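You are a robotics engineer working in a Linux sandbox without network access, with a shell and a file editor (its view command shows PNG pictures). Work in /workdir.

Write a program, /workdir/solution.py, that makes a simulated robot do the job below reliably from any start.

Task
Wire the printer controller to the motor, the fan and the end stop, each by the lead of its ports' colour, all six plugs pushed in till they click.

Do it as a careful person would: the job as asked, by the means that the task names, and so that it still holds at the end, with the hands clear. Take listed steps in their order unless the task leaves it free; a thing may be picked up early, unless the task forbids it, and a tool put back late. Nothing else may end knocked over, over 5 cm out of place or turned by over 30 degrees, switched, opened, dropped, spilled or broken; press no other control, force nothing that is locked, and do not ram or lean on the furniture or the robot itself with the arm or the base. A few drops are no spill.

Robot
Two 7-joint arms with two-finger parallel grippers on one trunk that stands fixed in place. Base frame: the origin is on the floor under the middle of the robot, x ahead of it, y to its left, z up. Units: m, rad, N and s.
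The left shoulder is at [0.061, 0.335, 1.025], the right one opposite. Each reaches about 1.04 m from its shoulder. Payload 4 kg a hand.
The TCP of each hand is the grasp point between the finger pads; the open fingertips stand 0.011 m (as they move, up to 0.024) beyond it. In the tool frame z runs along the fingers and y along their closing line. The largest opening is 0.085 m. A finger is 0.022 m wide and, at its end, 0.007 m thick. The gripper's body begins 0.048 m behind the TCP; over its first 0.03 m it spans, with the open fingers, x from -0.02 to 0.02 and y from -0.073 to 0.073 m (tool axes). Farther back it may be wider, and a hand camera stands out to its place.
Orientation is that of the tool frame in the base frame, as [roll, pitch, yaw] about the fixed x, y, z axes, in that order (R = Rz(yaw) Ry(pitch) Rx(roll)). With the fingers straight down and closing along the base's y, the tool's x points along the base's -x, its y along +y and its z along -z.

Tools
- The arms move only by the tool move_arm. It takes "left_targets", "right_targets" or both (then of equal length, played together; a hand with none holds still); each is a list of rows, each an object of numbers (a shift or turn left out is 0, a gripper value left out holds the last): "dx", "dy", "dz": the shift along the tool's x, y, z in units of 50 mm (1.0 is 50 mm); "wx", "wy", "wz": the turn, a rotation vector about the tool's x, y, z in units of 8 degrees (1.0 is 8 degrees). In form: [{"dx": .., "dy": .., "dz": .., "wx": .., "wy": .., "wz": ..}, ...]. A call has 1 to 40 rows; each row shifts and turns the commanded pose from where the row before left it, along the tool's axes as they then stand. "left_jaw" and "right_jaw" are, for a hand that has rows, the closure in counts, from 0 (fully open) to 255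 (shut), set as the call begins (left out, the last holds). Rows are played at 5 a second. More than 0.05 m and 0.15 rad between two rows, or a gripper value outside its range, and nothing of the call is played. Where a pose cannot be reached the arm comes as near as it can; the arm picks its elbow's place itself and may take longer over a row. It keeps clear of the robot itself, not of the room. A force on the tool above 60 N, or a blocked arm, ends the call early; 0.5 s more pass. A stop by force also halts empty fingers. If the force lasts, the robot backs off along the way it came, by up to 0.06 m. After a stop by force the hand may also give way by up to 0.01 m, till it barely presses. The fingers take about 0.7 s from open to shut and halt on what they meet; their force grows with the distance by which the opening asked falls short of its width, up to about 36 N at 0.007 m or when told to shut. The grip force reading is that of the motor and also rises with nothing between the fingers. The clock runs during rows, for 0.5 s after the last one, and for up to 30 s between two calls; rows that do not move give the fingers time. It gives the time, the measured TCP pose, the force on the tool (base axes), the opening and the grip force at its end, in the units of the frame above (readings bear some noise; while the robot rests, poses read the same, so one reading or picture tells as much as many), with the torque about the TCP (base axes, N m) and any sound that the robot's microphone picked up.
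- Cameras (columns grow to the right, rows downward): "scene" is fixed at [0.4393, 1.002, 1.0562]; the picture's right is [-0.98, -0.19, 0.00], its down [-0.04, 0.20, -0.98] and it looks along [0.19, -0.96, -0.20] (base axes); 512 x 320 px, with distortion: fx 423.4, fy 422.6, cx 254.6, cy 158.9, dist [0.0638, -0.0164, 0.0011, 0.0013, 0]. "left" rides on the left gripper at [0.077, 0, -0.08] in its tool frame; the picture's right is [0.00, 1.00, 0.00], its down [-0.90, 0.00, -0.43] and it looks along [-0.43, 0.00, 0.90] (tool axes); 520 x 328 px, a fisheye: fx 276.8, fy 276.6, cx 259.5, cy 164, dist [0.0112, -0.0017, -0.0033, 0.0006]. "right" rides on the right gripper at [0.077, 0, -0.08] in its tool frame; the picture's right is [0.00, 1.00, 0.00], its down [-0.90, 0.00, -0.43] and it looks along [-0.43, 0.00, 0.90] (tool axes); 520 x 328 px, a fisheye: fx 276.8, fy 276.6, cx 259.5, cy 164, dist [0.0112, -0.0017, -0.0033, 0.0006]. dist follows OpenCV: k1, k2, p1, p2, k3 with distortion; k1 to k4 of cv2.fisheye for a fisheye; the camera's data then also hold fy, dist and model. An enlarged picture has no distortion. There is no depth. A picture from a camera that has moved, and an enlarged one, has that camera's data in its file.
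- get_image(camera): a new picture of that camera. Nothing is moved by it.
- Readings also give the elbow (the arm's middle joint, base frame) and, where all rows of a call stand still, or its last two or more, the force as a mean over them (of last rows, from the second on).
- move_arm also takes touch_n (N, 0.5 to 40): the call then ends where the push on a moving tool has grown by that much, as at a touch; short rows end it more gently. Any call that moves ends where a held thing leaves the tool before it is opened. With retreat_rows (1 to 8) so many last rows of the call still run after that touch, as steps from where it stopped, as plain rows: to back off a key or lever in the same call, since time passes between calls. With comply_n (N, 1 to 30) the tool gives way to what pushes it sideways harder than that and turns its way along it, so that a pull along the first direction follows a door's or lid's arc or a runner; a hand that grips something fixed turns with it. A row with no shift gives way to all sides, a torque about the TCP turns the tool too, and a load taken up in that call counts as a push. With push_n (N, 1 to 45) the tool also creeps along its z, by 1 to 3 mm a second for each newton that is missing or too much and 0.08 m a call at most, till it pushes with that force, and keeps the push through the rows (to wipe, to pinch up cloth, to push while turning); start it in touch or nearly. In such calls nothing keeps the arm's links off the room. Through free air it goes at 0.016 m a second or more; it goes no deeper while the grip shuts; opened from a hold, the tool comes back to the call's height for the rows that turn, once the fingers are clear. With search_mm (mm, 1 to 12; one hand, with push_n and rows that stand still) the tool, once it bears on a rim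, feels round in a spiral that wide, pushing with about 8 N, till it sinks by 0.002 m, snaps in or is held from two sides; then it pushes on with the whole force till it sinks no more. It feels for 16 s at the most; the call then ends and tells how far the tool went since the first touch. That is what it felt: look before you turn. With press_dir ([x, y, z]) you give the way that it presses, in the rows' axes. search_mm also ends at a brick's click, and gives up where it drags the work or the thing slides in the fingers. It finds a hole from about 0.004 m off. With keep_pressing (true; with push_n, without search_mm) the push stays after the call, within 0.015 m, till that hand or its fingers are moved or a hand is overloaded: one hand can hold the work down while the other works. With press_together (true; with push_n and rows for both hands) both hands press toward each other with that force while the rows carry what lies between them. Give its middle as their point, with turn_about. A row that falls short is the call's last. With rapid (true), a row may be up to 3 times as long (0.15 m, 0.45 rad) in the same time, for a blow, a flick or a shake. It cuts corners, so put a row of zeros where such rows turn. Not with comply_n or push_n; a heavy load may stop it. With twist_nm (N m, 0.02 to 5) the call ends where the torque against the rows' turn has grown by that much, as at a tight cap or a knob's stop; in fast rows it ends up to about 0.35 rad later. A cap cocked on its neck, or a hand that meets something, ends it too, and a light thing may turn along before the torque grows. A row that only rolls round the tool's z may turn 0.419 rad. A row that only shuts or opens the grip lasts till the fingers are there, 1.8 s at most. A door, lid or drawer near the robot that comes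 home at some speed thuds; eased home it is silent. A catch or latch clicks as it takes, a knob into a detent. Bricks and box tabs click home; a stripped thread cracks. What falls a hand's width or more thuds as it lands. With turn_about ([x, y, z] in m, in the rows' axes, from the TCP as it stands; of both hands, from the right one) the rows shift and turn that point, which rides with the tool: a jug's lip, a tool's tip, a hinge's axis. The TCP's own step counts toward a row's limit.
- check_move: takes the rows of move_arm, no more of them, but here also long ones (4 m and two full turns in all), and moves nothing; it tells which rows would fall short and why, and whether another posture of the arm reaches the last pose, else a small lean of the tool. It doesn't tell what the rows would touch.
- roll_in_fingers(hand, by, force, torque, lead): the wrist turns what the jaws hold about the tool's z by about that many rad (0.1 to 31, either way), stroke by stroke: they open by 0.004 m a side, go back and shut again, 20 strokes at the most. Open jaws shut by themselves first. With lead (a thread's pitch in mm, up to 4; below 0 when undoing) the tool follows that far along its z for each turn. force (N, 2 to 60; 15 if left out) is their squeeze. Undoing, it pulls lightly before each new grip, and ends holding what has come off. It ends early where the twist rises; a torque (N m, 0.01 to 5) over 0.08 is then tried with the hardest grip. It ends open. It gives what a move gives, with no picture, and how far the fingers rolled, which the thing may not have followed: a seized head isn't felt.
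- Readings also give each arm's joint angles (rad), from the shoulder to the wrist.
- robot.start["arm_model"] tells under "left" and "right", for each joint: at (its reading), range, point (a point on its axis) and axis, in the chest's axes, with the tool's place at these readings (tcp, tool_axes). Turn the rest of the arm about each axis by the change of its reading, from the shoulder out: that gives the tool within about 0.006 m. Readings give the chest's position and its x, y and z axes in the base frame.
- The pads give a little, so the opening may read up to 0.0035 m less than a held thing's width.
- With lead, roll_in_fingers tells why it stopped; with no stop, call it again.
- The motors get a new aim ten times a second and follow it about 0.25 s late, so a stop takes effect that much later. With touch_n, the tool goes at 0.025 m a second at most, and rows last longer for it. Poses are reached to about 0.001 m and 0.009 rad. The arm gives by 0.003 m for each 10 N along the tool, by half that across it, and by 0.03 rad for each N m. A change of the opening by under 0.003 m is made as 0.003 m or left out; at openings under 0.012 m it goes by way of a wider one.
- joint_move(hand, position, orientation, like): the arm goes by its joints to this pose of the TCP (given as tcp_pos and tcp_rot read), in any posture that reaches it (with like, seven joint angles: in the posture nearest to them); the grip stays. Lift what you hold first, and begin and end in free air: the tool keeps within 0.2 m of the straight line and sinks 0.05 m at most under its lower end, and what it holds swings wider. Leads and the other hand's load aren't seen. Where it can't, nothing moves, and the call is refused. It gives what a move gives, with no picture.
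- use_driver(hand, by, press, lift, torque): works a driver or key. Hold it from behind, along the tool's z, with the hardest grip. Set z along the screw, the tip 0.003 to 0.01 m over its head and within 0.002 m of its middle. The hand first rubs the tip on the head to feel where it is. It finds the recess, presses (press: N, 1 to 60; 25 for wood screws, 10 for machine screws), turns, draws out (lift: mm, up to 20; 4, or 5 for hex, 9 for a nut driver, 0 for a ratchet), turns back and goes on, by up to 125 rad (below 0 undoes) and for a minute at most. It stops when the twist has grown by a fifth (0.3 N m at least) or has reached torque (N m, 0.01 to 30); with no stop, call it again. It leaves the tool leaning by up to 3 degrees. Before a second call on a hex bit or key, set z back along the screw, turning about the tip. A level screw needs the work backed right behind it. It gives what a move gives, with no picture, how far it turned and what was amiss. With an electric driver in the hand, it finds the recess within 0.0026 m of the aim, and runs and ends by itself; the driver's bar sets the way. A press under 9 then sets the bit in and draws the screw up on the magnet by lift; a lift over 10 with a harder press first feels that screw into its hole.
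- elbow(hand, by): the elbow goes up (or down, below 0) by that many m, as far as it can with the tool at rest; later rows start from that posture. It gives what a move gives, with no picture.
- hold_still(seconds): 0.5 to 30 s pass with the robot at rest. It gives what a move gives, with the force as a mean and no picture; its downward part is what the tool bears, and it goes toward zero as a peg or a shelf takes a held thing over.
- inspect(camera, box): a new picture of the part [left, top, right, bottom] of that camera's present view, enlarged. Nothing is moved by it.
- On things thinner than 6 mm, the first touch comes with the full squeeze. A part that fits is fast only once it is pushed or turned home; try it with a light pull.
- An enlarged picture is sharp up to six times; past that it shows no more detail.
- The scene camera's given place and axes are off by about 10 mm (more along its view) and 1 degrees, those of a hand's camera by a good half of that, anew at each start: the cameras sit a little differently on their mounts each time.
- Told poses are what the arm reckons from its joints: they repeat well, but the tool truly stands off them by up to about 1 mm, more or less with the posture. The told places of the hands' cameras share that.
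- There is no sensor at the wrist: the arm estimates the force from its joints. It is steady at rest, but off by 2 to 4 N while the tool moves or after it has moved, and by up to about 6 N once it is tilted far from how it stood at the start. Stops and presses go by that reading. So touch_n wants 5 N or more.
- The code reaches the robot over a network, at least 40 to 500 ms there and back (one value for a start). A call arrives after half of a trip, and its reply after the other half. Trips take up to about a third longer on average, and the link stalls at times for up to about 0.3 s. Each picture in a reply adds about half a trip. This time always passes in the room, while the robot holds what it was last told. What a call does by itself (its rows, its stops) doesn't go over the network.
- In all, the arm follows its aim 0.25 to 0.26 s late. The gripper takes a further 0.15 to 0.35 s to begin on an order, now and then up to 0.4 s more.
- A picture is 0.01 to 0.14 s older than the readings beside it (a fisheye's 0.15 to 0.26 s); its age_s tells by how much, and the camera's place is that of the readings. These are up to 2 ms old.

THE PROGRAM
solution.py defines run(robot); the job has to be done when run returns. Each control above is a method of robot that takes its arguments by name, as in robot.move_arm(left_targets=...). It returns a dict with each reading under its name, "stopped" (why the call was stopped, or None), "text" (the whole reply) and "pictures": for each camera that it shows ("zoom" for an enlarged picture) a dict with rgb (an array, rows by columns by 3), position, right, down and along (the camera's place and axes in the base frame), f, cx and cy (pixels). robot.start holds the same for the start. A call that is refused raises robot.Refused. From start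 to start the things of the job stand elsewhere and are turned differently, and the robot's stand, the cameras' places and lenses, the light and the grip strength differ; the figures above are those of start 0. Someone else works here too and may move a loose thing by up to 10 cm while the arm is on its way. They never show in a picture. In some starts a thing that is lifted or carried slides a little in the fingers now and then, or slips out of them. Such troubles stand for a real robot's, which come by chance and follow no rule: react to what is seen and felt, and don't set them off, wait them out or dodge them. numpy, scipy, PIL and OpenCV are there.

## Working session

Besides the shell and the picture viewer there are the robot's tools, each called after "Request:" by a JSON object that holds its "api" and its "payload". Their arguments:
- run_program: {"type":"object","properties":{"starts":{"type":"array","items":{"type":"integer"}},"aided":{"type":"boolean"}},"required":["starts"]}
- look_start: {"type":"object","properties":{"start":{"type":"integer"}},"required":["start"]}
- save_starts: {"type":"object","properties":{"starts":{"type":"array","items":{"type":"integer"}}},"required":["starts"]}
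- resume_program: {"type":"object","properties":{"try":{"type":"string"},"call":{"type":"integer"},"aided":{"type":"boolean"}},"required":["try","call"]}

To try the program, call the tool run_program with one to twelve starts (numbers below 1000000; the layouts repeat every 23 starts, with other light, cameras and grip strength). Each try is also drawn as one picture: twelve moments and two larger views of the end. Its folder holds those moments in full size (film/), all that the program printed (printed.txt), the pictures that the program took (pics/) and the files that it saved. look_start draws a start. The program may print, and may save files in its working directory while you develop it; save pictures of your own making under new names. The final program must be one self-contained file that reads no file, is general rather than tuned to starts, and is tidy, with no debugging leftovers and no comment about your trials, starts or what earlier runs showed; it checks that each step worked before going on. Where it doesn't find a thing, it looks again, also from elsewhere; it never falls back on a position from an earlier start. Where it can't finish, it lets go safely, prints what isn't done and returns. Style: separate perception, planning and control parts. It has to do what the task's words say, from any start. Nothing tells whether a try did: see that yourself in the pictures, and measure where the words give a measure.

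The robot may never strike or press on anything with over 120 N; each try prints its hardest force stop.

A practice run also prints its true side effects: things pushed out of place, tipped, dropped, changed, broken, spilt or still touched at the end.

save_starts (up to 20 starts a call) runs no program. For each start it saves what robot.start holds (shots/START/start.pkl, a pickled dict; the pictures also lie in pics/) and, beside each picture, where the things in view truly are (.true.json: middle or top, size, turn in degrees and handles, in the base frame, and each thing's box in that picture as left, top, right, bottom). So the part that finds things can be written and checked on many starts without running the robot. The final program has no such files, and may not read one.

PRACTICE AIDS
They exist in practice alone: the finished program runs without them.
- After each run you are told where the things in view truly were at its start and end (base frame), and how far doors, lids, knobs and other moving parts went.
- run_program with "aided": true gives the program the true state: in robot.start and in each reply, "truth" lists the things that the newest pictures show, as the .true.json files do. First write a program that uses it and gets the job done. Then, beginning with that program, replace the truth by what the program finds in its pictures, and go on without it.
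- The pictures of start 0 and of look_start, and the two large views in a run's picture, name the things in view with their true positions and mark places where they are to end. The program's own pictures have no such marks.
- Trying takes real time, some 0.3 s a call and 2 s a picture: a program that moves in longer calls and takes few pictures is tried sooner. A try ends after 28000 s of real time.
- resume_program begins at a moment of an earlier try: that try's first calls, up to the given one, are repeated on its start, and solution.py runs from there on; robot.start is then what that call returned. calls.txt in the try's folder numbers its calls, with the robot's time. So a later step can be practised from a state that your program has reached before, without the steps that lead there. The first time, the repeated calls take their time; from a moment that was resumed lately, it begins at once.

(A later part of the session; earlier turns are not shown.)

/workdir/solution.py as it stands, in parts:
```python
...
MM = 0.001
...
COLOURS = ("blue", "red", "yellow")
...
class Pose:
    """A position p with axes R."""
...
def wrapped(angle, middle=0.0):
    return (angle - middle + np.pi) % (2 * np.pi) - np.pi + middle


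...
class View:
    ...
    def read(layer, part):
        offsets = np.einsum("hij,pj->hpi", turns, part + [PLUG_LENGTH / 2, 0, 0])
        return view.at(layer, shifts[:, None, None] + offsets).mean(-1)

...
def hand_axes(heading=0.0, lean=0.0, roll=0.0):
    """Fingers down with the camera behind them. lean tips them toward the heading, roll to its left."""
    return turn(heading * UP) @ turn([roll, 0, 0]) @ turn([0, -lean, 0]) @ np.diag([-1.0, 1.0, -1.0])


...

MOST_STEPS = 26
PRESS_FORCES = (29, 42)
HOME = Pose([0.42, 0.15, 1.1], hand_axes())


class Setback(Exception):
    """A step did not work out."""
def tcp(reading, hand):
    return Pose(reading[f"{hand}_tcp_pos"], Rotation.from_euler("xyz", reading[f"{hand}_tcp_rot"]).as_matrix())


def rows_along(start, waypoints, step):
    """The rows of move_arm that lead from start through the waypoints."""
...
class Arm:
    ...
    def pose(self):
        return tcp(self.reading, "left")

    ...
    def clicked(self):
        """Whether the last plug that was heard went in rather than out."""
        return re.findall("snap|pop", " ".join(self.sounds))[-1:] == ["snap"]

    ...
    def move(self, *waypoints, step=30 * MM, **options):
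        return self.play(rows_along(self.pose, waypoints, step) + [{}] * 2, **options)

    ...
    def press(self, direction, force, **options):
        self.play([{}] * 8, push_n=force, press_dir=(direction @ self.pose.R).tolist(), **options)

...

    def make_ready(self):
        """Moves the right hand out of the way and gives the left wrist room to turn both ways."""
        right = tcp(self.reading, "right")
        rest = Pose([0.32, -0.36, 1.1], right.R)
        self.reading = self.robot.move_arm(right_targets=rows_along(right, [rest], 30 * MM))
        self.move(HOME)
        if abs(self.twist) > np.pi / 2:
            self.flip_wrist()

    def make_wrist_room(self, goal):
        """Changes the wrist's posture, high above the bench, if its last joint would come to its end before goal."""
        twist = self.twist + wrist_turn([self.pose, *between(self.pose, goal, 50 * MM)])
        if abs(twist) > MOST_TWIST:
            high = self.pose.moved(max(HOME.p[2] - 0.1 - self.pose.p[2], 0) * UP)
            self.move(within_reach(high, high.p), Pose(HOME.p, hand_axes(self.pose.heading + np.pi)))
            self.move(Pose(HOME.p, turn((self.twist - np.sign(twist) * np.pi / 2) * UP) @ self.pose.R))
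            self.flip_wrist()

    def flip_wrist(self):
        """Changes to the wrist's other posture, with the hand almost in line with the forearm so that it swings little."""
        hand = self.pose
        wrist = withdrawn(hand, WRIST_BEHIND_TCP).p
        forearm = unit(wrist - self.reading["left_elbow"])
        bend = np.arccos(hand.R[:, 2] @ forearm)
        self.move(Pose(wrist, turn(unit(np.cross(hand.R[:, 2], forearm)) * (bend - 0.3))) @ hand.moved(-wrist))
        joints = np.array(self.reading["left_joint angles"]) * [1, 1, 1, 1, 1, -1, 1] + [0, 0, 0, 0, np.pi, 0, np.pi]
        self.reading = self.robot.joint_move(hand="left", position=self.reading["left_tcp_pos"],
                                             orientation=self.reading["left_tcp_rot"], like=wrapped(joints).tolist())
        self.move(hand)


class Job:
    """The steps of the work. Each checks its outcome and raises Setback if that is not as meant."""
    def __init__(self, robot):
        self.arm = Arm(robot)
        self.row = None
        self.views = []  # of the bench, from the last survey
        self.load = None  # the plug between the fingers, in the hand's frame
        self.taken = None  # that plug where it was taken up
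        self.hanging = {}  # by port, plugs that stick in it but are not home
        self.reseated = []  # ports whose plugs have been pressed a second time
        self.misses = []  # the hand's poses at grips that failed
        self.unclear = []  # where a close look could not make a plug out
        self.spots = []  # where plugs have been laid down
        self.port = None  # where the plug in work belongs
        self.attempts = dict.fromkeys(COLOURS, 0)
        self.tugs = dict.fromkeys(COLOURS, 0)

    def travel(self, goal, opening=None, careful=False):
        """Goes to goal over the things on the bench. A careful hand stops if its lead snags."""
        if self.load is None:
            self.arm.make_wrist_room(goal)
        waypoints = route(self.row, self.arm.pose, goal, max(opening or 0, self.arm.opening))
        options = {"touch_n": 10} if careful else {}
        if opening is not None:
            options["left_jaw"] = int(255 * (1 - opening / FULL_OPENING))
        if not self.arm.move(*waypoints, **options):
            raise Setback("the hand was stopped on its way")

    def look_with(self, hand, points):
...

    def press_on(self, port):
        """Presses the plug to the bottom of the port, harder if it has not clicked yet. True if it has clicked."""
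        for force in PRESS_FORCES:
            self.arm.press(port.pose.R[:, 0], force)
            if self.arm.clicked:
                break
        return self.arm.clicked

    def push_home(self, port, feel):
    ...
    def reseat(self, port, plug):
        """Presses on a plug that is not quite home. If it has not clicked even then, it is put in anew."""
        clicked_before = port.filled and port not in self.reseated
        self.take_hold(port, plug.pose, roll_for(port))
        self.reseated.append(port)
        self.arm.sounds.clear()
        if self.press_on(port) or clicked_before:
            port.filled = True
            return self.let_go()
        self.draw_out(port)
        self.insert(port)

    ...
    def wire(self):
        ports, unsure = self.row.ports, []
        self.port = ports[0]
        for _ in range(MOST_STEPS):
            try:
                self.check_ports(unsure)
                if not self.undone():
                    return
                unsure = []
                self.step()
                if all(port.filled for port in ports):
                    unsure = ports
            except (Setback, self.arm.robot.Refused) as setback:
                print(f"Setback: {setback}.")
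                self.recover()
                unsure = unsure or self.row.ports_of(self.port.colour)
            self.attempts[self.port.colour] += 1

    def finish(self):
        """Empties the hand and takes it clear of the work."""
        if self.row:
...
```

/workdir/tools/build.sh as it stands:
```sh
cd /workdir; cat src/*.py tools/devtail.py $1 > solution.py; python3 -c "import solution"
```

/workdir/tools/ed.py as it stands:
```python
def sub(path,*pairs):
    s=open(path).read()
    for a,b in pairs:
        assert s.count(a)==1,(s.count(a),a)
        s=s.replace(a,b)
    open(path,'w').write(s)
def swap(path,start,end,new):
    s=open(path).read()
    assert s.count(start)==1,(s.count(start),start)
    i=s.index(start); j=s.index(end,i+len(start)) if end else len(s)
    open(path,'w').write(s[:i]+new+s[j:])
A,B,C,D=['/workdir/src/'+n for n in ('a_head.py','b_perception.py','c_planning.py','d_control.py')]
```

```bash
cd /workdir && grep -h -A6 -E "> press_on" runs/022_start{42,458,289}/out.txt | grep -E '#|press_on' | sed -E 's/ q \[[^]]*\]( e \[[^]]*\])?//; s/ +/ /g; s/.press_dir.: \[[^]]*\]//' | cut -c1-230 | head -150
```

```text
 > press_on( controller/yellow )
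 #64 t138 move 8 {'push_n': 29, } <[670.4 331.4 796.8] [179.9 7.2 -90.8]> F [-5.3, -29.1, 1.5] o 15.6
 < press_on True
 #65 t140 move 6 {'left_jaw': 178} <[670.5 331.7 797. ] [179.9 7.1 -90.7]> F [-1.3, -0.6, -0.6] o 25.2
 > press_on( end stop/yellow )
 #81 t183 move 8 {'push_n': 29, } <[826.8 329.5 787.6] [-145.8 7.9 -85.6]> F [-5.8, -28.2, -0.6] o 18.7
 < press_on True
 #82 t186 move 6 {'left_jaw': 169} <[829.5 334.9 789.4] [-145.5 7.4 -85.3]> F [2.0, -22.3, -0.4] o 28.9
 > press_on( motor/blue )
 #128 t283 move 8 {'push_n': 29, } <[460.3 328. 796.2] [180. 10.5 -90.7]> F [-1.1, -29.0, 1.3] o 18.0 stops so far: 1, the hardest at 66 N
 < press_on True
 #129 t285 move 6 {'left_jaw': 171} <[460.4 328.7 796.4] [179.9 10.5 -90.7]> F [-1.3, 0.1, 0.1] o 27.5 stops so far: 1, the hardest at 66 N
 > press_on( controller/blue )
 #153 t335 move 8 {'push_n': 29, } <[570.3 327.2 796. ] [180. 9.9 -90.8]> F [-2.5, -28.6, 2.3] o 18.0 stops so far: 1, the hardest at 66 N
 < press_on True
 #154 t338 move 6 {'left_jaw': 171} <[570.5 327.7 796.3] [180. 9.7 -90.7]> F [-0.1, -0.2, 0.5] o 27.5 stops so far: 1, the hardest at 66 N
 > press_on( controller/red )
 #178 t386 move 8 {'push_n': 29, } <[620.6 328.3 795.8] [179.7 10.2 -90.9]> F [-4.9, -28.9, 1.4] o 13.3 heard: snap stops so far: 1, the hardest at 66 N
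 < press_on True
 #179 t389 move 6 {'left_jaw': 185} <[620.9 329.1 794.9] [179.7 10.1 -90.8]> F [-1.0, 1.6, -0.2] o 23.5 stops so far: 1, the hardest at 66 N
 > press_on( fan/red )
 #204 t439 move 8 {'push_n': 29, } <[760.1 327.5 796.8] [179.7 10.1 -91.2]> F [-3.3, -28.2, 1.9] o 13.3 stops so far: 1, the hardest at 66 N
 < press_on True
 #205 t442 move 6 {'left_jaw': 185} <[760.4 328.2 796.9] [179.7 9.9 -91.1]> F [-1.6, -0.2, 0.4] o 23.5 stops so far: 1, the hardest at 66 N
 > press_on( controller/yellow )
 #229 t490 move 8 {'push_n': 29, } <[670.4 327.3 796. ] [-179.8 10.4 -90.9]> F [-3.0, -28.8, 0.1] o 15.6 stops so far: 1, the hardest at 66 N
 < press_on True
 #230 t492 move 6 {'left_jaw': 178} <[670.2 327.4 796.3] [-179.8 10.3 -90.8]> F [-0.6, -0.3, -1.0] o 25.2 stops so far: 1, the hardest at 66 N
 > press_on( controller/yellow )
 #98 t234 move 8 {'push_n': 29, } <[669.7 234.5 796.5] [179.8 -2. -91. ]> F [2.1, -29.3, -0.3] o 15.6
 < press_on True
 #99 t236 move 6 {'left_jaw': 178} <[670. 235.2 796.6] [179.8 -2.1 -90.9]> F [3.7, -1.1, -1.1] o 25.2
 > press_on( end stop/yellow )
 #115 t284 move 8 {'push_n': 29, } <[825.3 229. 787.6] [-145.3 8. -86.1]> F [0.3, -28.4, 1.9] o 18.8
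 < press_on True
 #116 t286 move 6 {'left_jaw': 168} <[828.1 233.4 788.8] [-144.8 7.3 -85.4]> F [7.4, -23.2, 0.0] o 28.8
 > press_on( motor/blue )
 #178 t427 move 8 {'push_n': 29, } <[459.4 227.6 796.4] [-179.9 9.6 -90.7]> F [1.8, -28.6, 2.2] o 18.0 heard: snap stops so far: 1, the hardest at 69 N
 < press_on True
 #179 t430 move 6 {'left_jaw': 171} <[459.4 227.9 796.5] [-179.8 9.5 -90.6]> F [1.3, 0.2, -1.5] o 27.6 stops so far: 1, the hardest at 69 N
 > press_on( controller/blue )
 #203 t482 move 8 {'push_n': 29, } <[570. 227.6 796.6] [180. 9.9 -90.9]> F [2.5, -29.6, 1.2] o 18.0 stops so far: 1, the hardest at 69 N
 < press_on True
 #204 t485 move 6 {'left_jaw': 171} <[570. 228.4 796.8] [180. 9.8 -90.8]> F [1.8, 0.6, -0.5] o 27.6 stops so far: 1, the hardest at 69 N
 > press_on( controller/red )
 #228 t542 move 8 {'push_n': 29, } <[619.6 222.2 796.8] [-180. 15.7 -91.3]> F [-0.5, -28.4, 2.8] o 13.2 stops so far: 1, the hardest at 69 N
 < press_on True
 #229 t544 move 6 {'left_jaw': 185} <[619.6 222.8 797. ] [179.9 15.6 -91.3]> F [2.7, -0.7, -2.1] o 23.6 stops so far: 1, the hardest at 69 N
 > press_on( fan/red )
 #245 t590 move 8 {'push_n': 29, } <[752. 229.7 788.6] [-150.8 9.5 -85.3]> F [4.5, -27.9, -1.4] o 16.4 heard: snap stops so far: 1, the hardest at 69 N
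 < press_on True
 #246 t592 move 6 {'left_jaw': 175} <[753.7 232.7 789.4] [-150.5 9.4 -85.1]> F [8.2, -26.6, -1.2] o 26.8 stops so far: 1, the hardest at 69 N
 > press_on( controller/red )
 #270 t645 move 8 {'push_n': 29, } <[619.7 226.8 796.6] [-180. 10.3 -91.2]> F [2.5, -29.0, -1.2] o 13.2 stops so far: 1, the hardest at 69 N
 < press_on True
 #271 t648 move 6 {'left_jaw': 185} <[619.7 227.5 796.8] [-180. 10.2 -91. ]> F [1.1, -0.5, -1.3] o 23.6 stops so far: 1, the hardest at 69 N
 > press_on( controller/yellow )
 #392 t915 move 8 {'push_n': 29, } <[670. 228. 797.1] [-179.9 10.3 -90.7]> F [-0.2, -28.9, 1.0] o 15.6 stops so far: 1, the hardest at 69 N
 < press_on True
 #393 t918 move 6 {'left_jaw': 178} <[669.9 227.9 797.1] [-179.9 10.2 -90.6]> F [1.9, -0.4, 0.8] o 25.2 stops so far: 1, the hardest at 69 N
 > press_on( controller/yellow )
 #82 t176 move 8 {'push_n': 29, } <[670.2 228.4 793.7] [-179.9 8.4 -90.7]> F [0.9, -28.8, -1.1] o 15.6
 < press_on True
 #83 t179 move 6 {'left_jaw': 178} <[670.2 228. 793.7] [-179.9 8.3 -90.6]> F [-1.7, -0.2, -1.4] o 25.2
 > press_on( end stop/yellow )
 #99 t223 move 8 {'push_n': 29, } <[825.5 228.7 787.5] [-145.5 8.4 -85.3]> F [2.5, -27.4, -3.4] o 18.7 heard: snap
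 < press_on True
 #100 t226 move 6 {'left_jaw': 169} <[825.4 227.3 787.5] [-145.5 8.4 -85.3]> F [0.1, -0.3, -4.8] o 28.6
 > press_on( motor/blue )
 #145 t325 move 8 {'push_n': 29, } <[460.6 228.5 796. ] [179.8 7. -90.6]> F [-0.1, -29.8, -1.4] o 18.0
 < press_on True
 #146 t327 move 6 {'left_jaw': 171} <[460.6 229. 796.2] [179.8 6.9 -90.5]> F [0.8, -0.7, -1.1] o 27.9
 > press_on( controller/red )
 #170 t378 move 8 {'push_n': 29, } <[620.1 227.3 796.2] [-179.9 9.4 -91. ]> F [0.2, -29.2, -0.1] o 13.3
 < press_on True
 #171 t380 move 6 {'left_jaw': 185} <[620.4 227.9 796.5] [-179.9 9.3 -90.9]> F [0.8, 1.3, -0.1] o 24.1
 > press_on( fan/red )
 #187 t424 move 8 {'push_n': 29, } <[749.5 223.8 787. ] [-140.9 7.6 -84.5]> F [-4.0, -28.1, 0.6] o 16.3
 #188 t426 move 8 {'push_n': 42, } <[749.6 234. 787. ] [-141.5 6. -85.8]> F [-1.1, -2.6, -1.9] o 16.0 stops so far: 1 stopped in row 8 (left hand): the arm was blocked (hand on something outside); the commanded pose is now the mea
 < press_on False
 #189 t431 move 20 {'touch_n': 40} <[748.9 209.2 786.3] [-141.5 6.1 -85.8]> F [-0.7, 1.8, -3.0] o 16.0 stops so far: 1
 > press_on( controller/red )
 #227 t508 move 8 {'push_n': 29, } <[619.9 228.7 795.9] [-179.8 9.5 -90.9]> F [-0.9, -28.3, -3.0] o 13.3 stops so far: 1
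 < press_on True
 #228 t511 move 6 {'left_jaw': 185} <[620.1 229.2 796. ] [-179.8 9.5 -90.8]> F [-2.0, -1.3, -1.6] o 24.1 stops so far: 1
 > press_on( fan/red )
 #244 t554 move 8 {'push_n': 29, } <[749.8 228.4 786.3] [-139.7 7.5 -84.3]> F [0.2, -28.1, -1.9] o 16.7 stops so far: 1
 < press_on True
 #245 t556 move 6 {'left_jaw': 175} <[751.6 233.3 787.7] [-139.9 7.3 -84.2]> F [3.3, -22.2, -3.0] o 25.8 stops so far: 1
 > press_on( controller/blue )
 #272 t611 move 8 {'push_n': 29, } <[570.3 227.7 795.4] [179.8 15.3 -90.5]> F [-0.8, -29.0, -2.9] o 18.0 stops so far: 1
 < press_on True
 #273 t614 move 6 {'left_jaw': 171} <[570.7 228.3 795.5] [179.8 15.2 -90.4]> F [-0.2, 1.0, -0.5] o 27.9 stops so far: 1
 > press_on( controller/red )
 #297 t662 move 8 {'push_n': 29, } <[620.3 226.7 795.8] [179.9 10.1 -90.6]> F [2.3, -29.3, -4.0] o 13.3 stops so far: 1
 < press_on True
 #298 t664 move 6 {'left_jaw': 185} <[620.3 226.9 795.9] [179.9 10. -90.6]> F [-1.6, 0.7, -0.6] o 24.1 stops so far: 1
 > press_on( controller/yellow )
 #359 t790 move 8 {'push_n': 29, } <[670. 229.2 796.5] [-180. 5.4 -91. ]> F [1.2, -28.6, -1.3] o 15.6 stops so far: 1
 < press_on True
 #360 t793 move 6 {'left_jaw': 178} <[670.1 229.3 796.5] [-180. 5.3 -90.8]> F [-0.5, 1.3, -1.1] o 25.2 stops so far: 1
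 > press_on( fan/red )
 #375 t822 move 8 {'push_n': 29, } <[748.3 229.2 786.4] [-139.9 7.3 -88.2]> F [-3.0, -27.7, 0.4] o 16.7 stops so far: 1
 #376 t824 move 8 {'push_n': 42, } <[748.5 234.7 787.1] [-140.6 4.4 -90.6]> F [-1.0, -1.5, -0.8] o 16.7 stops so far: 2 stopped in row 8 (left hand): the arm was blocked; the commanded pose is now the measured one
 < press_on False
 #377 t827 move 6 {'left_jaw': 175} <[749.3 234. 787.7] [-140.6 4.4 -90.4]> F [-1.2, -4.1, -0.5] o 25.8 stops so far: 2
 > press_on( end stop/yellow )
 #392 t854 move 8 {'push_n': 29, } <[825.3 228.4 787. ] [-146. 7.4 -88.1]> F [-1.7, -27.1, -0.2] o 18.7 stops so far: 2
 #393 t857 move 8 {'push_n': 42, } <[825.5 234.1 787.3] [-146.1 6.1 -89. ]> F [-0.2, -3.3, -2.1] o 18.7 stops so far: 3 stopped in row 8 (left hand): the arm was blocked (hand on something outside); the commanded pose is now the m
 < press_on False
 #394 t859 move 6 {'left_jaw': 169} <[825.9 234. 787.7] [-146. 6. -89.1]> F [0.9, -4.0, -1.6] o 29.2 stops so far: 3
```

```bash
cd /workdir && python3 - <<'E'
import re,glob
for d in sorted(glob.glob('runs/02[02]*')):
    L=[l.strip() for l in open(d+'/out.txt') if re.search(r'#\d+ t|> press_on',l)]
    for i,l in enumerate(L):
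        if l.startswith('> press_on'):
            def g(l):
                m=re.search(r'<\[([^\]]*)\] \[([^\]]*)\]> F \[([^\]]*)\]',l); p=list(map(float,m[1].split())); e=list(map(float,m[2].split())); F=list(map(float,m[3].split(',')))
                return p,e,F
            a,b,c=L[i-1],L[i+1],L[i+2]
            pa,ea,Fa=g(a);pb,eb,Fb=g(b);pc,ec,Fc=g(c)
            ax=1 if abs(abs(ea[2])-90)<30 else 0
            if abs(abs(ea[0])-180)>10 or abs(Fc[ax])>6:
                print(d[5:],b.split()[0],l[12:-2].ljust(16),'stop' if 'stopped' in a else '----','snap' if 'snap' in a else '    ',f'{pa[ax]:.1f} {Fa[ax]:6.1f} |',f'{pb[ax]:.1f} {Fb[ax]:6.1f}','snap' if 'snap' in b else '    ','blk' if 'blocked' in b else '   ','|','P42' if 'push_n' in c else '   ',f'{pc[ax]:.1f} {Fc[ax]:6.1f}', 'snap' if 'snap' in c else '', 'blk' if 'blocked' in c else '', 'reach' if 'out of reach' in a+b else '')
E
```

```text
020_start230 #180 end stop/yellow  stop      722.0   -2.1 | 722.5  -28.3          | P42 730.4  -29.1 snap  
020_start258 #69 end stop/yellow  ----      223.6  -11.3 | 230.3  -27.3 snap     |     233.4  -25.5   
020_start258 #150 fan/red          ----      222.9  -12.3 | 228.4  -27.8 snap     |     231.8  -23.4   
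020_start27 #203 end stop/yellow  stop      726.7   -2.7 | 727.6  -27.5          | P42 736.8  -26.5 snap  
020_start289 #101 end stop/yellow  ----      225.0  -12.9 | 225.3  -28.7          | P42 226.1   -4.1  blk 
020_start289 #175 end stop/yellow  ----      223.6  -15.9 | 229.2  -27.8 snap     |     229.1   -1.2   
020_start289 #353 fan/red          ----      223.8  -14.7 | 224.3  -29.3          | P42 233.1   -2.6 snap blk 
020_start289 #420 end stop/yellow  ----      228.1    1.1 | 229.6  -27.0          | P42 233.8   -3.0  blk 
020_start316 #70 controller/yellow ----      327.9  -17.8 | 328.6  -28.6          | P42 337.2   -1.6  blk 
020_start316 #110 controller/yellow ----      322.8  -17.5 | 323.2  -28.3          | P42 334.1  -37.8 snap  
020_start316 #128 end stop/yellow  ----      322.8  -13.7 | 323.5  -28.7          | P42 333.3   -1.0 snap blk 
020_start38 #204 controller/red   ----      730.0  -16.6 | 730.3  -28.5          | P42 730.9  -39.2   
020_start41 #81 end stop/yellow  ----      222.4  -14.2 | 228.7  -27.6 snap     |     233.6  -24.3   
020_start41 #125 fan/red          ----      224.4  -12.4 | 229.8  -28.0 snap     |     233.4  -23.3   
020_start42 #158 end stop/yellow  ----      325.2  -11.6 | 330.4  -28.9 snap     |     334.7  -24.2   
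020_start45 #82 end stop/yellow  ----      272.6  -15.7 | 282.2  -21.9 snap     |     282.2   -0.4   
020_start45 #177 fan/red          ----      272.6  -16.6 | 273.1  -28.2          | P42 277.5   -1.7  blk 
020_start45 #232 fan/red          ----      274.2  -13.2 | 280.0  -27.9 snap     |     283.3  -24.4   
020_start49 #69 end stop/yellow  ----      323.0  -18.1 | 323.7  -28.5          | P42 333.6   -3.0 snap blk 
020_start49 #249 end stop/yellow  ----      328.0   -1.1 | 329.7  -27.4          | P42 334.2   -2.0  blk 
022_start289 #99 end stop/yellow  ----      222.7  -16.8 | 228.7  -27.4 snap     |     227.3   -0.3   
022_start289 #187 fan/red          ----      223.0  -17.0 | 223.8  -28.1          | P42 234.0   -2.6  blk 
022_start289 #244 fan/red          ---- snap 227.4  -12.1 | 228.4  -28.1          |     233.3  -22.2   
022_start289 #375 fan/red          ----      227.8   -0.8 | 229.2  -27.7          | P42 234.7   -1.5  blk 
022_start289 #392 end stop/yellow  ----      227.4    0.2 | 228.4  -27.1          | P42 234.1   -3.3  blk 
022_start316 #99 end stop/yellow  ----      324.5  -14.7 | 325.3  -28.2          | P42 334.3   -0.8 snap blk 
022_start316 #255 controller/yellow ----      317.5  -20.8 | 319.7  -26.5          | P42 329.4  -38.1 snap  
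022_start323 #71 end stop/yellow  ----      324.6  -12.6 | 329.5  -27.6 snap     |     335.0  -21.9   
022_start353 #81 end stop/yellow  ----      273.0  -12.6 | 273.7    0.1      blk | P42 282.0   -2.1 snap blk 
022_start353 #124 fan/red          ----      277.1   -9.1 | 279.8    0.8 snap blk |     280.2    1.3   
022_start377 #54 controller/yellow ----      224.1  -18.9 | 230.6  -28.8 snap     |     236.8  -21.7   
022_start377 #71 end stop/yellow  ---- snap 227.4  -10.9 | 228.2  -28.7          |     233.8  -23.3   
022_start377 #115 fan/red          ----      223.7  -12.4 | 228.4  -28.7 snap     |     233.9  -21.8   
022_start42 #81 end stop/yellow  ---- snap 328.9  -10.5 | 329.5  -28.2          |     334.9  -22.3   
022_start430 #101 end stop/yellow  ---- snap 228.0   -9.9 | 228.4  -28.3          |     232.9  -24.4   
022_start430 #145 fan/red          ----      224.0  -12.2 | 228.8  -28.9 snap     |     232.3  -27.4   
022_start45 #82 end stop/yellow  ----      273.4  -13.7 | 280.2  -28.1 snap     |     283.7  -27.0   
022_start45 #126 fan/red          ----      274.3  -15.5 | 280.0  -27.3 snap     |     283.3  -25.4   
022_start458 #115 end stop/yellow  ---- snap 228.2  -10.9 | 229.0  -28.4          |     233.4  -23.2   
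022_start458 #245 fan/red          ----      225.4  -13.8 | 229.7  -27.9 snap     |     232.7  -26.6   
```

```bash
cd /workdir && cat tools/homes.py; python3 tools/homes.py 022 | cut -c1-200; grep -E "locate_in_port|> reseat" runs/022_start289/out.txt | sed -E 's/ +/ /g' | cut -c1-150; ls runs/022_start289; cat runs/022_start289/printed.txt
```

```text
exec(open('/workdir/tools/dev.py').read())
import re
for d in sorted(sum([glob.glob(f'/workdir/runs/{r}*') for r in sys.argv[1:]],[])):
    L=pickle.load(open(d+'/log.pkl','rb')); r=L[-1]['row']
    if not r: continue
    row=Row({k:Pose.from_vector(v) for k,v in r[0].items()}); out={}
    for m in re.finditer(r'locate_in_port\(V\d+ ([a-z ]+)/(\w+) \) -> Plug\(\w+ <(.*?)> s=(\S{4})',open(d+'/out.txt').read()):
        n=[float(x) for x in re.findall(r'-?\d+\.?\d*',m.group(3))]
        port=[p for p in row.ports if p.box==m.group(1) and p.colour==m.group(2)][0]
        out[str(port)]=f"{port.pose.inverse()(np.array(n[:3])/1000)[0]*1000:5.1f}({n[4]:4.1f},{m.group(4)})"
    print(os.path.basename(d).ljust(13),*[out.get(str(p),'-') for p in row.ports])
022_start289   -0.4( 0.3,1.00)  -0.6( 0.5,0.95)  -0.5( 0.6,1.00)   0.2( 0.2,1.00)  -0.6( 0.8,0.95)  -0.7( 1.0,1.00)
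022_start316   -0.3(-2.8,0.87)   0.0( 0.3,0.97)  -0.6( 1.5,0.98)   0.2(-0.1,1.00)  -0.2( 0.2,0.92)   0.9( 0.2,1.00)
022_start323   -0.8(-1.2,0.86)  -0.3( 0.5,0.95)   0.0( 0.4,1.00)  -0.6( 0.5,1.00)  -0.0( 1.0,0.91)  -0.6( 0.2,1.00)
022_start35     0.1(-0.8,0.87)   0.3( 0.7,0.97)   0.6( 0.1,1.00)   0.5( 0.0,1.00)  -0.3( 1.1,0.91)  -0.3( 0.9,0.98)
022_start353    0.1( 0.8,0.96)  -0.2( 0.5,0.97)   0.1( 1.3,0.98)   0.1(-0.1,1.00)   0.1( 1.3,0.91)  -0.3( 0.5,1.00)
022_start377   -0.2( 1.1,0.98)  -0.4( 0.7,0.97)  -0.2( 1.3,1.00)  -0.0( 0.3,1.00)  -0.3( 1.1,0.91)  -0.9( 0.2,1.00)
022_start38    -0.4( 2.6,0.94)  -0.4( 0.5,0.95)  -0.1( 0.6,1.00)  -0.2( 0.0,1.00)  -0.5( 1.1,0.94)  -0.2( 1.1,0.98)
022_start401  - - - - - -
022_start42    -0.3( 0.7,0.96)  -0.5( 0.6,0.97)  -0.4( 2.6,1.00)   0.1( 0.1,1.00)  -0.2( 1.5,0.93)  -0.4( 0.4,1.00)
022_start430   -0.5( 1.6,0.96)  -0.4( 0.7,0.95)  -0.2( 1.4,0.98)  -0.2( 0.3,1.00)   0.1( 1.5,0.93)  -0.3( 1.0,1.00)
022_start45     0.0( 0.5,1.00)  -0.2( 0.4,0.95)  -0.1( 1.1,0.98)  -0.3( 0.0,1.00)   0.2( 0.7,0.94)   0.0( 0.2,1.00)
022_start458   -0.2(-1.7,1.00)  -0.3( 0.3,0.97)   0.0( 0.9,0.98)  -0.0( 0.3,1.00)  -0.3( 0.7,0.93)  -0.3( 0.2,1.00)
 = locate_in_port(V54 controller/yellow ) -> None 0.0s
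 = locate_in_port(V56 end stop/yellow ) -> None 0.0s
 = locate_in_port(V200 controller/red ) -> None 0.0s
 = locate_in_port(V202 fan/red ) -> None 0.0s
 = locate_in_port(V363 controller/blue ) -> Plug(blue <[570.82 247.89 773.48] [ 0.7 -0.1 89.5]> s=1.00) 0.2s
 = locate_in_port(V363 controller/red ) -> Plug(red <[620.71 247.75 773.69] [ 0.1 0.5 90.3]> s=0.97) 0.1s
 = locate_in_port(V363 controller/yellow ) -> Plug(yellow <[670.66 248.12 773.56] [-0.4 0.7 90.4]> s=0.98) 0.1s
 = locate_in_port(V365 motor/blue ) -> Plug(blue <[460.93 248.4 773.7 ] [ 0.1 0.2 90.3]> s=1.00) 0.2s
 = locate_in_port(V367 fan/red ) -> Plug(red <[760.31 246.96 773.61] [ 0. 0.5 86.3]> s=0.96) 0.1s
 = locate_in_port(V369 end stop/yellow ) -> Plug(yellow <[835.27 247.53 773.16] [ 0.6 1.1 87.3]> s=1.00) 0.1s
 > reseat( fan/red Plug(red <[760.31 246.96 773.61] [ 0. 0.5 86.3]> s=0.96) )
 = locate_in_port(V380 controller/blue ) -> Plug(blue <[570.84 247.89 773.47] [ 0.8 -0.3 89.4]> s=1.00) 0.1s
 = locate_in_port(V380 controller/red ) -> Plug(red <[620.7 247.71 773.68] [ 0.1 0.6 90.3]> s=0.97) 0.1s
 = locate_in_port(V380 controller/yellow ) -> Plug(yellow <[670.64 248.09 773.55] [-0.5 0.3 90.9]> s=0.98) 0.1s
 = locate_in_port(V382 motor/blue ) -> Plug(blue <[460.86 247.96 773.7 ] [ 0.1 0.3 90.3]> s=1.00) 0.2s
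 = locate_in_port(V384 fan/red ) -> Plug(red <[760.36 247.42 773.63] [-0.1 0.8 86.1]> s=0.94) 0.1s
 = locate_in_port(V386 end stop/yellow ) -> Plug(yellow <[835.31 247.24 773.15] [ 0.5 1. 87.2]> s=1.00) 0.1s
 > reseat( end stop/yellow Plug(yellow <[835.31 247.24 773.15] [ 0.5 1. 87.2]> s=1.00) )
 = locate_in_port(V397 controller/blue ) -> Plug(blue <[570.78 247.65 773.48] [ 0.6 0.3 89.7]> s=1.00) 0.2s
 = locate_in_port(V397 controller/red ) -> Plug(red <[620.66 247.56 773.7 ] [ 0.2 0.5 90.4]> s=0.95) 0.1s
 = locate_in_port(V397 controller/yellow ) -> Plug(yellow <[670.69 247.9 773.56] [-0.4 0.6 90.8]> s=1.00) 0.1s
 = locate_in_port(V399 motor/blue ) -> Plug(blue <[460.81 248.18 773.67] [ 0.1 0.2 90.3]> s=1.00) 0.2s
 = locate_in_port(V401 fan/red ) -> Plug(red <[760.14 247.54 773.63] [-0.1 0.8 86.1]> s=0.95) 0.3s
 = locate_in_port(V403 end stop/yellow ) -> Plug(yellow <[835.5 247.59 773.15] [ 0.3 1. 87.3]> s=1.00) 0.1s
calls.txt
film
film.png
log.pkl
out.txt
pics
printed.txt
solution.py
Setback: the yellow plug did not stay between the fingers.
Setback: the red plug slid too far in the fingers.
Done: all six plugs clicked and are seen to be home.
```

```bash
cd /workdir && python3 - <<'E'
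import re,glob
tot=0
for d in sorted(glob.glob('runs/01[78]*')+glob.glob('runs/02[02]*')):
    L=[l.strip() for l in open(d+'/out.txt') if re.search(r'#\d+ t|> press_on|> push_home|> reseat|< look_in_hand',l)]
    what='';held=''
    for i,l in enumerate(L):
        if l.startswith(('> push_home','> reseat')): what=l[2:42]
        if l.startswith('< look_in_hand'): held=re.search(r'<\[([^\]]*)\] \[([^\]]*)\]',l).group(0)
        m=re.search(r"'push_n': (\d+)",l)
        if m and int(m[1])<35: tot+=1
        if m and int(m[1])>=35:
            def g(l):
                m=re.search(r'<\[([^\]]*)\] \[([^\]]*)\]> F \[([^\]]*)\]',l); return list(map(float,m[1].split())),list(map(float,m[2].split())),list(map(float,m[3].split(',')))
            a=[x for x in L[:i] if x.startswith('#')][-1]
            pa,ea,Fa=g(a);pc,ec,Fc=g(l)
            ax=1 if abs(abs(ea[2])-90)<30 else 0
            print(d[5:].ljust(13),l.split()[0],what.ljust(40),m[1],'roll' if abs(abs(ea[0])-180)>10 else '    ',f'{pa[ax]:.1f} {Fa[ax]:6.1f} | {pc[ax]:.1f} {Fc[ax]:6.1f}', 'snap' if 'snap' in l else '    ', 'blk' if 'blocked' in l else '   ',re.sub(' +',' ',held))
print(tot)
E
```

```text
020_start230  #181 push_home( end stop/yellow feel=False)   42      722.5  -28.3 | 730.4  -29.1 snap     <[-16.68 -0.25 25.84] [180. -12.7 180. ]
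020_start27   #204 push_home( end stop/yellow feel=False)   42      727.6  -27.5 | 736.8  -26.5 snap     <[-12.11 -0.06 22.1 ] [-179.8 -6.4 -179.8]
020_start289  #102 push_home( end stop/yellow feel=False)   42 roll 225.3  -28.7 | 226.1   -4.1      blk <[-15.93 -0.99 19.1 ] [-141.9 -17.9 175.6]
020_start289  #354 push_home( fan/red feel=False)           42 roll 224.3  -29.3 | 233.1   -2.6 snap blk <[-15.25 -0.76 19.16] [-146.3 -13.6 179.4]
020_start289  #421 reseat( end stop/yellow Plug(yellow <[83 42 roll 229.6  -27.0 | 233.8   -3.0      blk <[-16.54 -0.13 22.77] [180. -6.8 180. ]
020_start316  #71 push_home( controller/yellow feel=False) 42 roll 328.6  -28.6 | 337.2   -1.6      blk <[-17.58 0.68 23.43] [-169.1 0.4 -179.8]
020_start316  #111 push_home( controller/yellow feel=False) 42      323.2  -28.3 | 334.1  -37.8 snap     <[-17.38 0.16 25.53] [-180. -12. -180.]
020_start316  #129 push_home( end stop/yellow feel=False)   42 roll 323.5  -28.7 | 333.3   -1.0 snap blk <[-17.32 0.25 20.84] [-145.2 -14.7 178.3]
020_start38   #205 push_home( controller/red feel=False)    42      730.3  -28.5 | 730.9  -39.2          <[-16.72 0.14 23.58] [180. -18.7 180. ]
020_start45   #178 push_home( fan/red feel=False)           42 roll 273.1  -28.2 | 277.5   -1.7      blk <[-16.37 0.32 21.53] [-146.4 -12.7 179.4]
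020_start49   #70 push_home( end stop/yellow feel=False)   42 roll 323.7  -28.5 | 333.6   -3.0 snap blk <[-16.86 0.23 21.09] [-145.7 -12.7 179.6]
020_start49   #250 reseat( end stop/yellow Plug(yellow <[83 42 roll 329.7  -27.4 | 334.2   -2.0      blk <[-16.63 0.26 25.59] [179.9 -12.6 179.9]
022_start289  #188 push_home( fan/red feel=False)           42 roll 223.8  -28.1 | 234.0   -2.6      blk <[-14.43 -0.5 18.83] [-140.8 -13.8 180. ]
022_start289  #376 reseat( fan/red Plug(red <[760.31 246.96 42 roll 229.2  -27.7 | 234.7   -1.5      blk <[-16.26 -0.41 24.29] [180. -7.6 180. ]
022_start289  #393 reseat( end stop/yellow Plug(yellow <[83 42 roll 228.4  -27.1 | 234.1   -3.3      blk <[-16.26 -0.41 24.29] [180. -7.6 180. ]
022_start316  #100 push_home( end stop/yellow feel=False)   42 roll 325.3  -28.2 | 334.3   -0.8 snap blk <[-15.58 -0.69 19.25] [-146.5 -13.5 -179.7]
022_start316  #256 push_home( controller/yellow feel=False) 42      319.7  -26.5 | 329.4  -38.1 snap     <[-14.47 -0.06 31.7 ] [180. -25.1 180. ]
022_start353  #82 push_home( end stop/yellow feel=False)   42 roll 273.7    0.1 | 282.0   -2.1 snap blk <[-16.64 -0.69 20.07] [-147.2 -13.3 -179.6]
184
```

```bash
cd /workdir && cp -r src /tmp/src_022 && cat > /tmp/e1.py <<'E'
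exec(open('/workdir/tools/ed.py').read())
sub(D,('''MOST_STEPS = 26
PRESS_FORCES = (29, 42)
HOME = Pose([0.42, 0.15, 1.1], hand_axes())
''','''MOST_STEPS, MOST_OBSTRUCTIONS = 26, 3
PRESS_FORCES, RESTING_FORCE = (29, 36, 44), 4
HOME = Pose([0.42, 0.15, 1.1], hand_axes())
AHEAD = Pose([0.41, 0.3, 1.1], hand_axes())  # with the hand here, the upper arm can stand almost upright
AHEAD_JOINTS = (1.0, 0.25, 1.3, 1.6, -0.25, 1.5, -2.9)  # the elbow on the robot's side, the shoulder in mid range
'''))
swap(D,'    def make_ready(self):','    def make_wrist_room(','''    def make_ready(self):
        """Moves the right hand out of the way and gives the left arm's joints room to turn both ways."""
        right = tcp(self.reading, "right")
        rest = Pose([0.32, -0.36, 1.1], right.R)
        self.reading = self.robot.move_arm(right_targets=rows_along(right, [rest], 30 * MM))
        self.move(AHEAD)
        self.reading = self.robot.elbow(hand="left", by=0.3)
        self.change_posture(AHEAD_JOINTS)
        self.move(HOME)
        self.flip_wrist()

    def change_posture(self, joints):
        self.reading = self.robot.joint_move(hand="left", position=self.reading["left_tcp_pos"],
                                             orientation=self.reading["left_tcp_rot"], like=list(joints))

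''')
sub(D,('''        self.reading = self.robot.joint_move(hand="left", position=self.reading["left_tcp_pos"],
                                             orientation=self.reading["left_tcp_rot"], like=wrapped(joints).tolist())
        self.move(hand)
''','''        self.change_posture(wrapped(joints).tolist())
        self.move(hand)
'''),
('''    def press_on(self, port):
        """Presses the plug to the bottom of the port, harder if it has not clicked yet. True if it has clicked."""
        for force in PRESS_FORCES:
            self.arm.press(port.pose.R[:, 0], force)
            if self.arm.clicked:
                break
        return self.arm.clicked
''','''    def press_on(self, port, forces=PRESS_FORCES):
        """Presses the plug to the bottom of the port, harder till it clicks, and eases off. True if it has clicked."""
        arm, axis = self.arm, port.pose.R[:, 0]
        for force in forces:
            arm.press(axis, force)
            if arm.clicked:
                break
        arm.press(axis, RESTING_FORCE)
        return arm.clicked
'''),
('''        if self.press_on(port) or clicked_before:
''','''        if self.press_on(port, PRESS_FORCES[:1] if clicked_before else PRESS_FORCES) or clicked_before:
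'''),
('''        self.attempts = dict.fromkeys(COLOURS, 0)
''','''        self.obstructions = 0  # how often the arm has met something on its way
        self.attempts = dict.fromkeys(COLOURS, 0)
'''),
('''            raise Setback("the hand was stopped on its way")
''','''            self.obstructions += not careful
            raise Setback("the hand was stopped on its way")
'''),
('''            self.attempts[self.port.colour] += 1
''','''            self.attempts[self.port.colour] += 1
            if self.obstructions >= MOST_OBSTRUCTIONS:
                raise Setback("something is in the arm's way")
'''))
E
python3 /tmp/e1.py && sh tools/build.sh && cat >> solution.py <<'E'

def experiment(robot):
    job=Job(robot); job.arm.make_ready()
E
```

```text
(no output)
```

Request:
{"api": "run_program", "payload": {"starts": [401,522,536,16,524,504,526,503]}}

```text
start 401: the program ran to its end; ended at 44 s after 8 calls; force stops 0; side effects: none; picture: runs/027_start401/film.png
truly, at the start (base frame, m): blue lead middle [0.525, 0.166, 0.743]; blue plug middle [0.448, 0.24, 0.745], turned 18.0 degrees; blue plug middle [0.543, 0.271, 0.745], turned 18.0 degrees; red lead middle [0.605, 0.162, 0.745]; red plug middle [0.595, 0.261, 0.746], turned -27.0 degrees; red plug middle [0.693, 0.235, 0.745], turned -28.0 degrees; yellow lead middle [0.862, 0.149, 0.743]; yellow plug middle [0.765, 0.202, 0.745], turned 31.0 degrees; yellow plug middle [0.859, 0.259, 0.745], turned 31.0 degrees
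truly, at the end (base frame, m): blue lead middle [0.525, 0.166, 0.743]; blue plug middle [0.448, 0.24, 0.745], turned 18.0 degrees; blue plug middle [0.543, 0.271, 0.745], turned 18.0 degrees; red lead middle [0.605, 0.162, 0.745]; red plug middle [0.595, 0.261, 0.746], turned -27.0 degrees; red plug middle [0.693, 0.235, 0.745], turned -28.0 degrees; yellow lead middle [0.862, 0.149, 0.743]; yellow plug middle [0.765, 0.202, 0.745], turned 31.0 degrees; yellow plug middle [0.859, 0.259, 0.745], turned 31.0 degrees

start 522: the program ran to its end; ended at 38 s after 8 calls; force stops 0; side effects: none; picture: runs/027_start522/film.png
truly, at the start (base frame, m): blue lead middle [0.42, 0.075, 0.743]; blue plug middle [0.435, 0.181, 0.745], turned -36.0 degrees; blue plug middle [0.516, 0.122, 0.745], turned -36.0 degrees; red lead middle [0.671, 0.053, 0.743]; red plug middle [0.611, 0.136, 0.745], turned 12.0 degrees; red plug middle [0.709, 0.158, 0.745], turned 12.0 degrees; yellow lead middle [0.832, 0.027, 0.743]; yellow plug middle [0.732, 0.073, 0.745], turned 35.0 degrees; yellow plug middle [0.822, 0.137, 0.745], turned 35.0 degrees
truly, at the end (base frame, m): blue lead middle [0.42, 0.075, 0.743]; blue plug middle [0.435, 0.181, 0.745], turned -36.0 degrees; blue plug middle [0.516, 0.122, 0.745], turned -36.0 degrees; red lead middle [0.671, 0.053, 0.743]; red plug middle [0.611, 0.136, 0.745], turned 12.0 degrees; red plug middle [0.709, 0.158, 0.745], turned 12.0 degrees; yellow lead middle [0.832, 0.027, 0.743]; yellow plug middle [0.732, 0.073, 0.745], turned 35.0 degrees; yellow plug middle [0.822, 0.137, 0.745], turned 35.0 degrees

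start 536: the program ran to its end; ended at 45 s after 8 calls; force stops 0; side effects: none; picture: runs/027_start536/film.png
truly, at the start (base frame, m): blue lead middle [0.6, 0.399, 0.743]; blue plug middle [0.664, 0.468, 0.745], turned -60.0 degrees; blue plug middle [0.715, 0.381, 0.745], turned -60.0 degrees; red lead middle [0.55, 0.304, 0.743]; red plug middle [0.646, 0.353, 0.745], turned -91.0 degrees; red plug middle [0.644, 0.253, 0.745], turned -91.0 degrees; yellow lead middle [0.57, 0.007, 0.743]; yellow plug middle [0.619, 0.105, 0.745], turned -57.0 degrees; yellow plug middle [0.68, 0.013, 0.745], turned -57.0 degrees; two way terminal block middle [0.558, -0.2, 0.75], turned -82.0 degrees; red stepper driver middle [0.638, -0.05, 0.751], turned -94.0 degrees; purple stepper driver middle [0.638, -0.105, 0.751], turned -78.0 degrees; four way terminal block middle [0.558, -0.26, 0.75], turned -96.0 degrees; purple stepper driver middle [0.698, -0.05, 0.751], turned -99.0 degrees; purple stepper driver middle [0.698, -0.105, 0.751], turned -84.0 degrees; finned heat sink middle [0.558, -0.335, 0.748], turned -85.0 degrees
truly, at the end (base frame, m): blue lead middle [0.6, 0.399, 0.743]; blue plug middle [0.664, 0.468, 0.745], turned -60.0 degrees; blue plug middle [0.715, 0.381, 0.745], turned -60.0 degrees; red lead middle [0.55, 0.304, 0.743]; red plug middle [0.646, 0.353, 0.745], turned -91.0 degrees; red plug middle [0.644, 0.253, 0.745], turned -91.0 degrees; yellow lead middle [0.57, 0.007, 0.743]; yellow plug middle [0.619, 0.105, 0.745], turned -57.0 degrees; yellow plug middle [0.68, 0.013, 0.745], turned -57.0 degrees; finned heat sink middle [0.558, -0.335, 0.748], turned -85.0 degrees; four way terminal block middle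 [0.558, -0.26, 0.75], turned -96.0 degrees

start 16: the program ran to its end; ended at 44 s after 8 calls; force stops 0; side effects: none; picture: runs/027_start16/film.png
truly, at the start (base frame, m): blue lead middle [0.42, 0.075, 0.743]; blue plug middle [0.435, 0.181, 0.745], turned -36.0 degrees; blue plug middle [0.516, 0.122, 0.745], turned -36.0 degrees; red lead middle [0.671, 0.053, 0.743]; red plug middle [0.611, 0.136, 0.745], turned 12.0 degrees; red plug middle [0.709, 0.158, 0.745], turned 12.0 degrees; yellow lead middle [0.832, 0.027, 0.743]; yellow plug middle [0.732, 0.073, 0.745], turned 35.0 degrees; yellow plug middle [0.822, 0.137, 0.745], turned 35.0 degrees
truly, at the end (base frame, m): blue lead middle [0.42, 0.075, 0.743]; blue plug middle [0.435, 0.181, 0.745], turned -36.0 degrees; blue plug middle [0.516, 0.122, 0.745], turned -36.0 degrees; red lead middle [0.671, 0.053, 0.743]; red plug middle [0.611, 0.136, 0.745], turned 12.0 degrees; red plug middle [0.709, 0.158, 0.745], turned 12.0 degrees; yellow lead middle [0.832, 0.027, 0.743]; yellow plug middle [0.732, 0.073, 0.745], turned 35.0 degrees; yellow plug middle [0.822, 0.137, 0.745], turned 35.0 degrees

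start 524: the program ran to its end; ended at 42 s after 8 calls; force stops 0; side effects: none; picture: runs/027_start524/film.png
truly, at the start (base frame, m): blue lead middle [0.482, 0.041, 0.744]; blue plug middle [0.41, 0.119, 0.745], turned 18.0 degrees; blue plug middle [0.496, 0.143, 0.745], turned 19.0 degrees; red lead middle [0.588, 0.066, 0.743]; red plug middle [0.557, 0.168, 0.745], turned -11.0 degrees; red plug middle [0.654, 0.151, 0.745], turned -11.0 degrees; yellow lead middle [0.736, 0.116, 0.743]; yellow plug middle [0.748, 0.226, 0.745], turned -36.0 degrees; yellow plug middle [0.836, 0.16, 0.745], turned -36.0 degrees
truly, at the end (base frame, m): blue lead middle [0.482, 0.041, 0.744]; blue plug middle [0.41, 0.119, 0.745], turned 18.0 degrees; blue plug middle [0.496, 0.143, 0.745], turned 19.0 degrees; red lead middle [0.588, 0.066, 0.743]; red plug middle [0.557, 0.168, 0.745], turned -11.0 degrees; red plug middle [0.654, 0.151, 0.745], turned -11.0 degrees; yellow lead middle [0.736, 0.116, 0.743]; yellow plug middle [0.748, 0.226, 0.745], turned -36.0 degrees; yellow plug middle [0.836, 0.16, 0.745], turned -36.0 degrees

start 504: the program ran to its end; ended at 37 s after 8 calls; force stops 0; side effects: none; picture: runs/027_start504/film.png
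truly, at the start (base frame, m): blue lead middle [0.442, 0.169, 0.743]; blue plug middle [0.408, 0.27, 0.745], turned -9.0 degrees; blue plug middle [0.506, 0.254, 0.745], turned -9.0 degrees; red lead middle [0.682, 0.12, 0.743]; red plug middle [0.592, 0.178, 0.745], turned 29.0 degrees; red plug middle [0.679, 0.227, 0.745], turned 29.0 degrees; yellow lead middle [0.822, 0.1, 0.743]; yellow plug middle [0.772, 0.198, 0.745], turned -3.0 degrees; yellow plug middle [0.882, 0.192, 0.745], turned -3.0 degrees
truly, at the end (base frame, m): blue lead middle [0.442, 0.169, 0.743]; blue plug middle [0.408, 0.27, 0.745], turned -9.0 degrees; blue plug middle [0.506, 0.254, 0.745], turned -9.0 degrees; red lead middle [0.682, 0.12, 0.743]; red plug middle [0.592, 0.178, 0.745], turned 29.0 degrees; red plug middle [0.679, 0.227, 0.745], turned 29.0 degrees; yellow lead middle [0.822, 0.1, 0.743]; yellow plug middle [0.772, 0.198, 0.745], turned -3.0 degrees; yellow plug middle [0.882, 0.192, 0.745], turned -3.0 degrees

start 526: the program ran to its end; ended at 30 s after 8 calls; force stops 0; side effects: none; picture: runs/027_start526/film.png
truly, at the start (base frame, m): blue lead middle [0.615, 0.424, 0.743]; blue plug middle [0.71, 0.474, 0.745], turned -90.0 degrees; blue plug middle [0.709, 0.374, 0.745], turned -90.0 degrees; red lead middle [0.563, 0.364, 0.744]; red plug middle [0.66, 0.409, 0.745], turned -93.0 degrees; red plug middle [0.654, 0.309, 0.745], turned -93.0 degrees; yellow lead middle [0.578, 0.0, 0.743]; yellow plug middle [0.626, 0.099, 0.745], turned -56.0 degrees; yellow plug middle [0.687, 0.007, 0.745], turned -56.0 degrees; two way terminal block middle [0.558, -0.2, 0.75], turned -82.0 degrees; red stepper driver middle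 [0.638, -0.05, 0.751], turned -94.0 degrees; purple stepper driver middle [0.638, -0.105, 0.751], turned -78.0 degrees; four way terminal block middle [0.558, -0.26, 0.75], turned -96.0 degrees
truly, at the end (base frame, m): blue lead middle [0.615, 0.424, 0.743]; blue plug middle [0.71, 0.474, 0.745], turned -90.0 degrees; blue plug middle [0.709, 0.374, 0.745], turned -90.0 degrees; red lead middle [0.563, 0.364, 0.744]; red plug middle [0.66, 0.409, 0.745], turned -93.0 degrees; red plug middle [0.654, 0.309, 0.745], turned -93.0 degrees; yellow lead middle [0.578, 0.0, 0.743]; yellow plug middle [0.626, 0.099, 0.745], turned -56.0 degrees; yellow plug middle [0.687, 0.007, 0.745], turned -56.0 degrees; finned heat sink middle [0.558, -0.335, 0.748], turned -85.0 degrees; four way terminal block middle [0.558, -0.26, 0.75], turned -96.0 degrees

start 503: the program ran to its end; ended at 30 s after 8 calls; force stops 0; side effects: none; picture: runs/027_start503/film.png
truly, at the start (base frame, m): blue lead middle [0.615, 0.424, 0.743]; blue plug middle [0.71, 0.474, 0.745], turned -90.0 degrees; blue plug middle [0.709, 0.374, 0.745], turned -90.0 degrees; red lead middle [0.563, 0.364, 0.744]; red plug middle [0.66, 0.409, 0.745], turned -93.0 degrees; red plug middle [0.654, 0.309, 0.745], turned -93.0 degrees; yellow lead middle [0.578, 0.0, 0.743]; yellow plug middle [0.626, 0.099, 0.745], turned -56.0 degrees; yellow plug middle [0.687, 0.007, 0.745], turned -56.0 degrees; finned heat sink middle [0.558, -0.335, 0.748], turned -85.0 degrees; four way terminal block middle [0.558, -0.26, 0.75], turned -96.0 degrees
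truly, at the end (base frame, m): blue lead middle [0.615, 0.424, 0.743]; blue plug middle [0.71, 0.474, 0.745], turned -90.0 degrees; blue plug middle [0.709, 0.374, 0.745], turned -90.0 degrees; red lead middle [0.563, 0.364, 0.744]; red plug middle [0.66, 0.409, 0.745], turned -93.0 degrees; red plug middle [0.654, 0.309, 0.745], turned -93.0 degrees; yellow lead middle [0.578, 0.0, 0.743]; yellow plug middle [0.626, 0.099, 0.745], turned -56.0 degrees; yellow plug middle [0.687, 0.007, 0.745], turned -56.0 degrees; finned heat sink middle [0.558, -0.335, 0.748], turned -85.0 degrees; four way terminal block middle [0.558, -0.26, 0.75], turned -96.0 degrees
```

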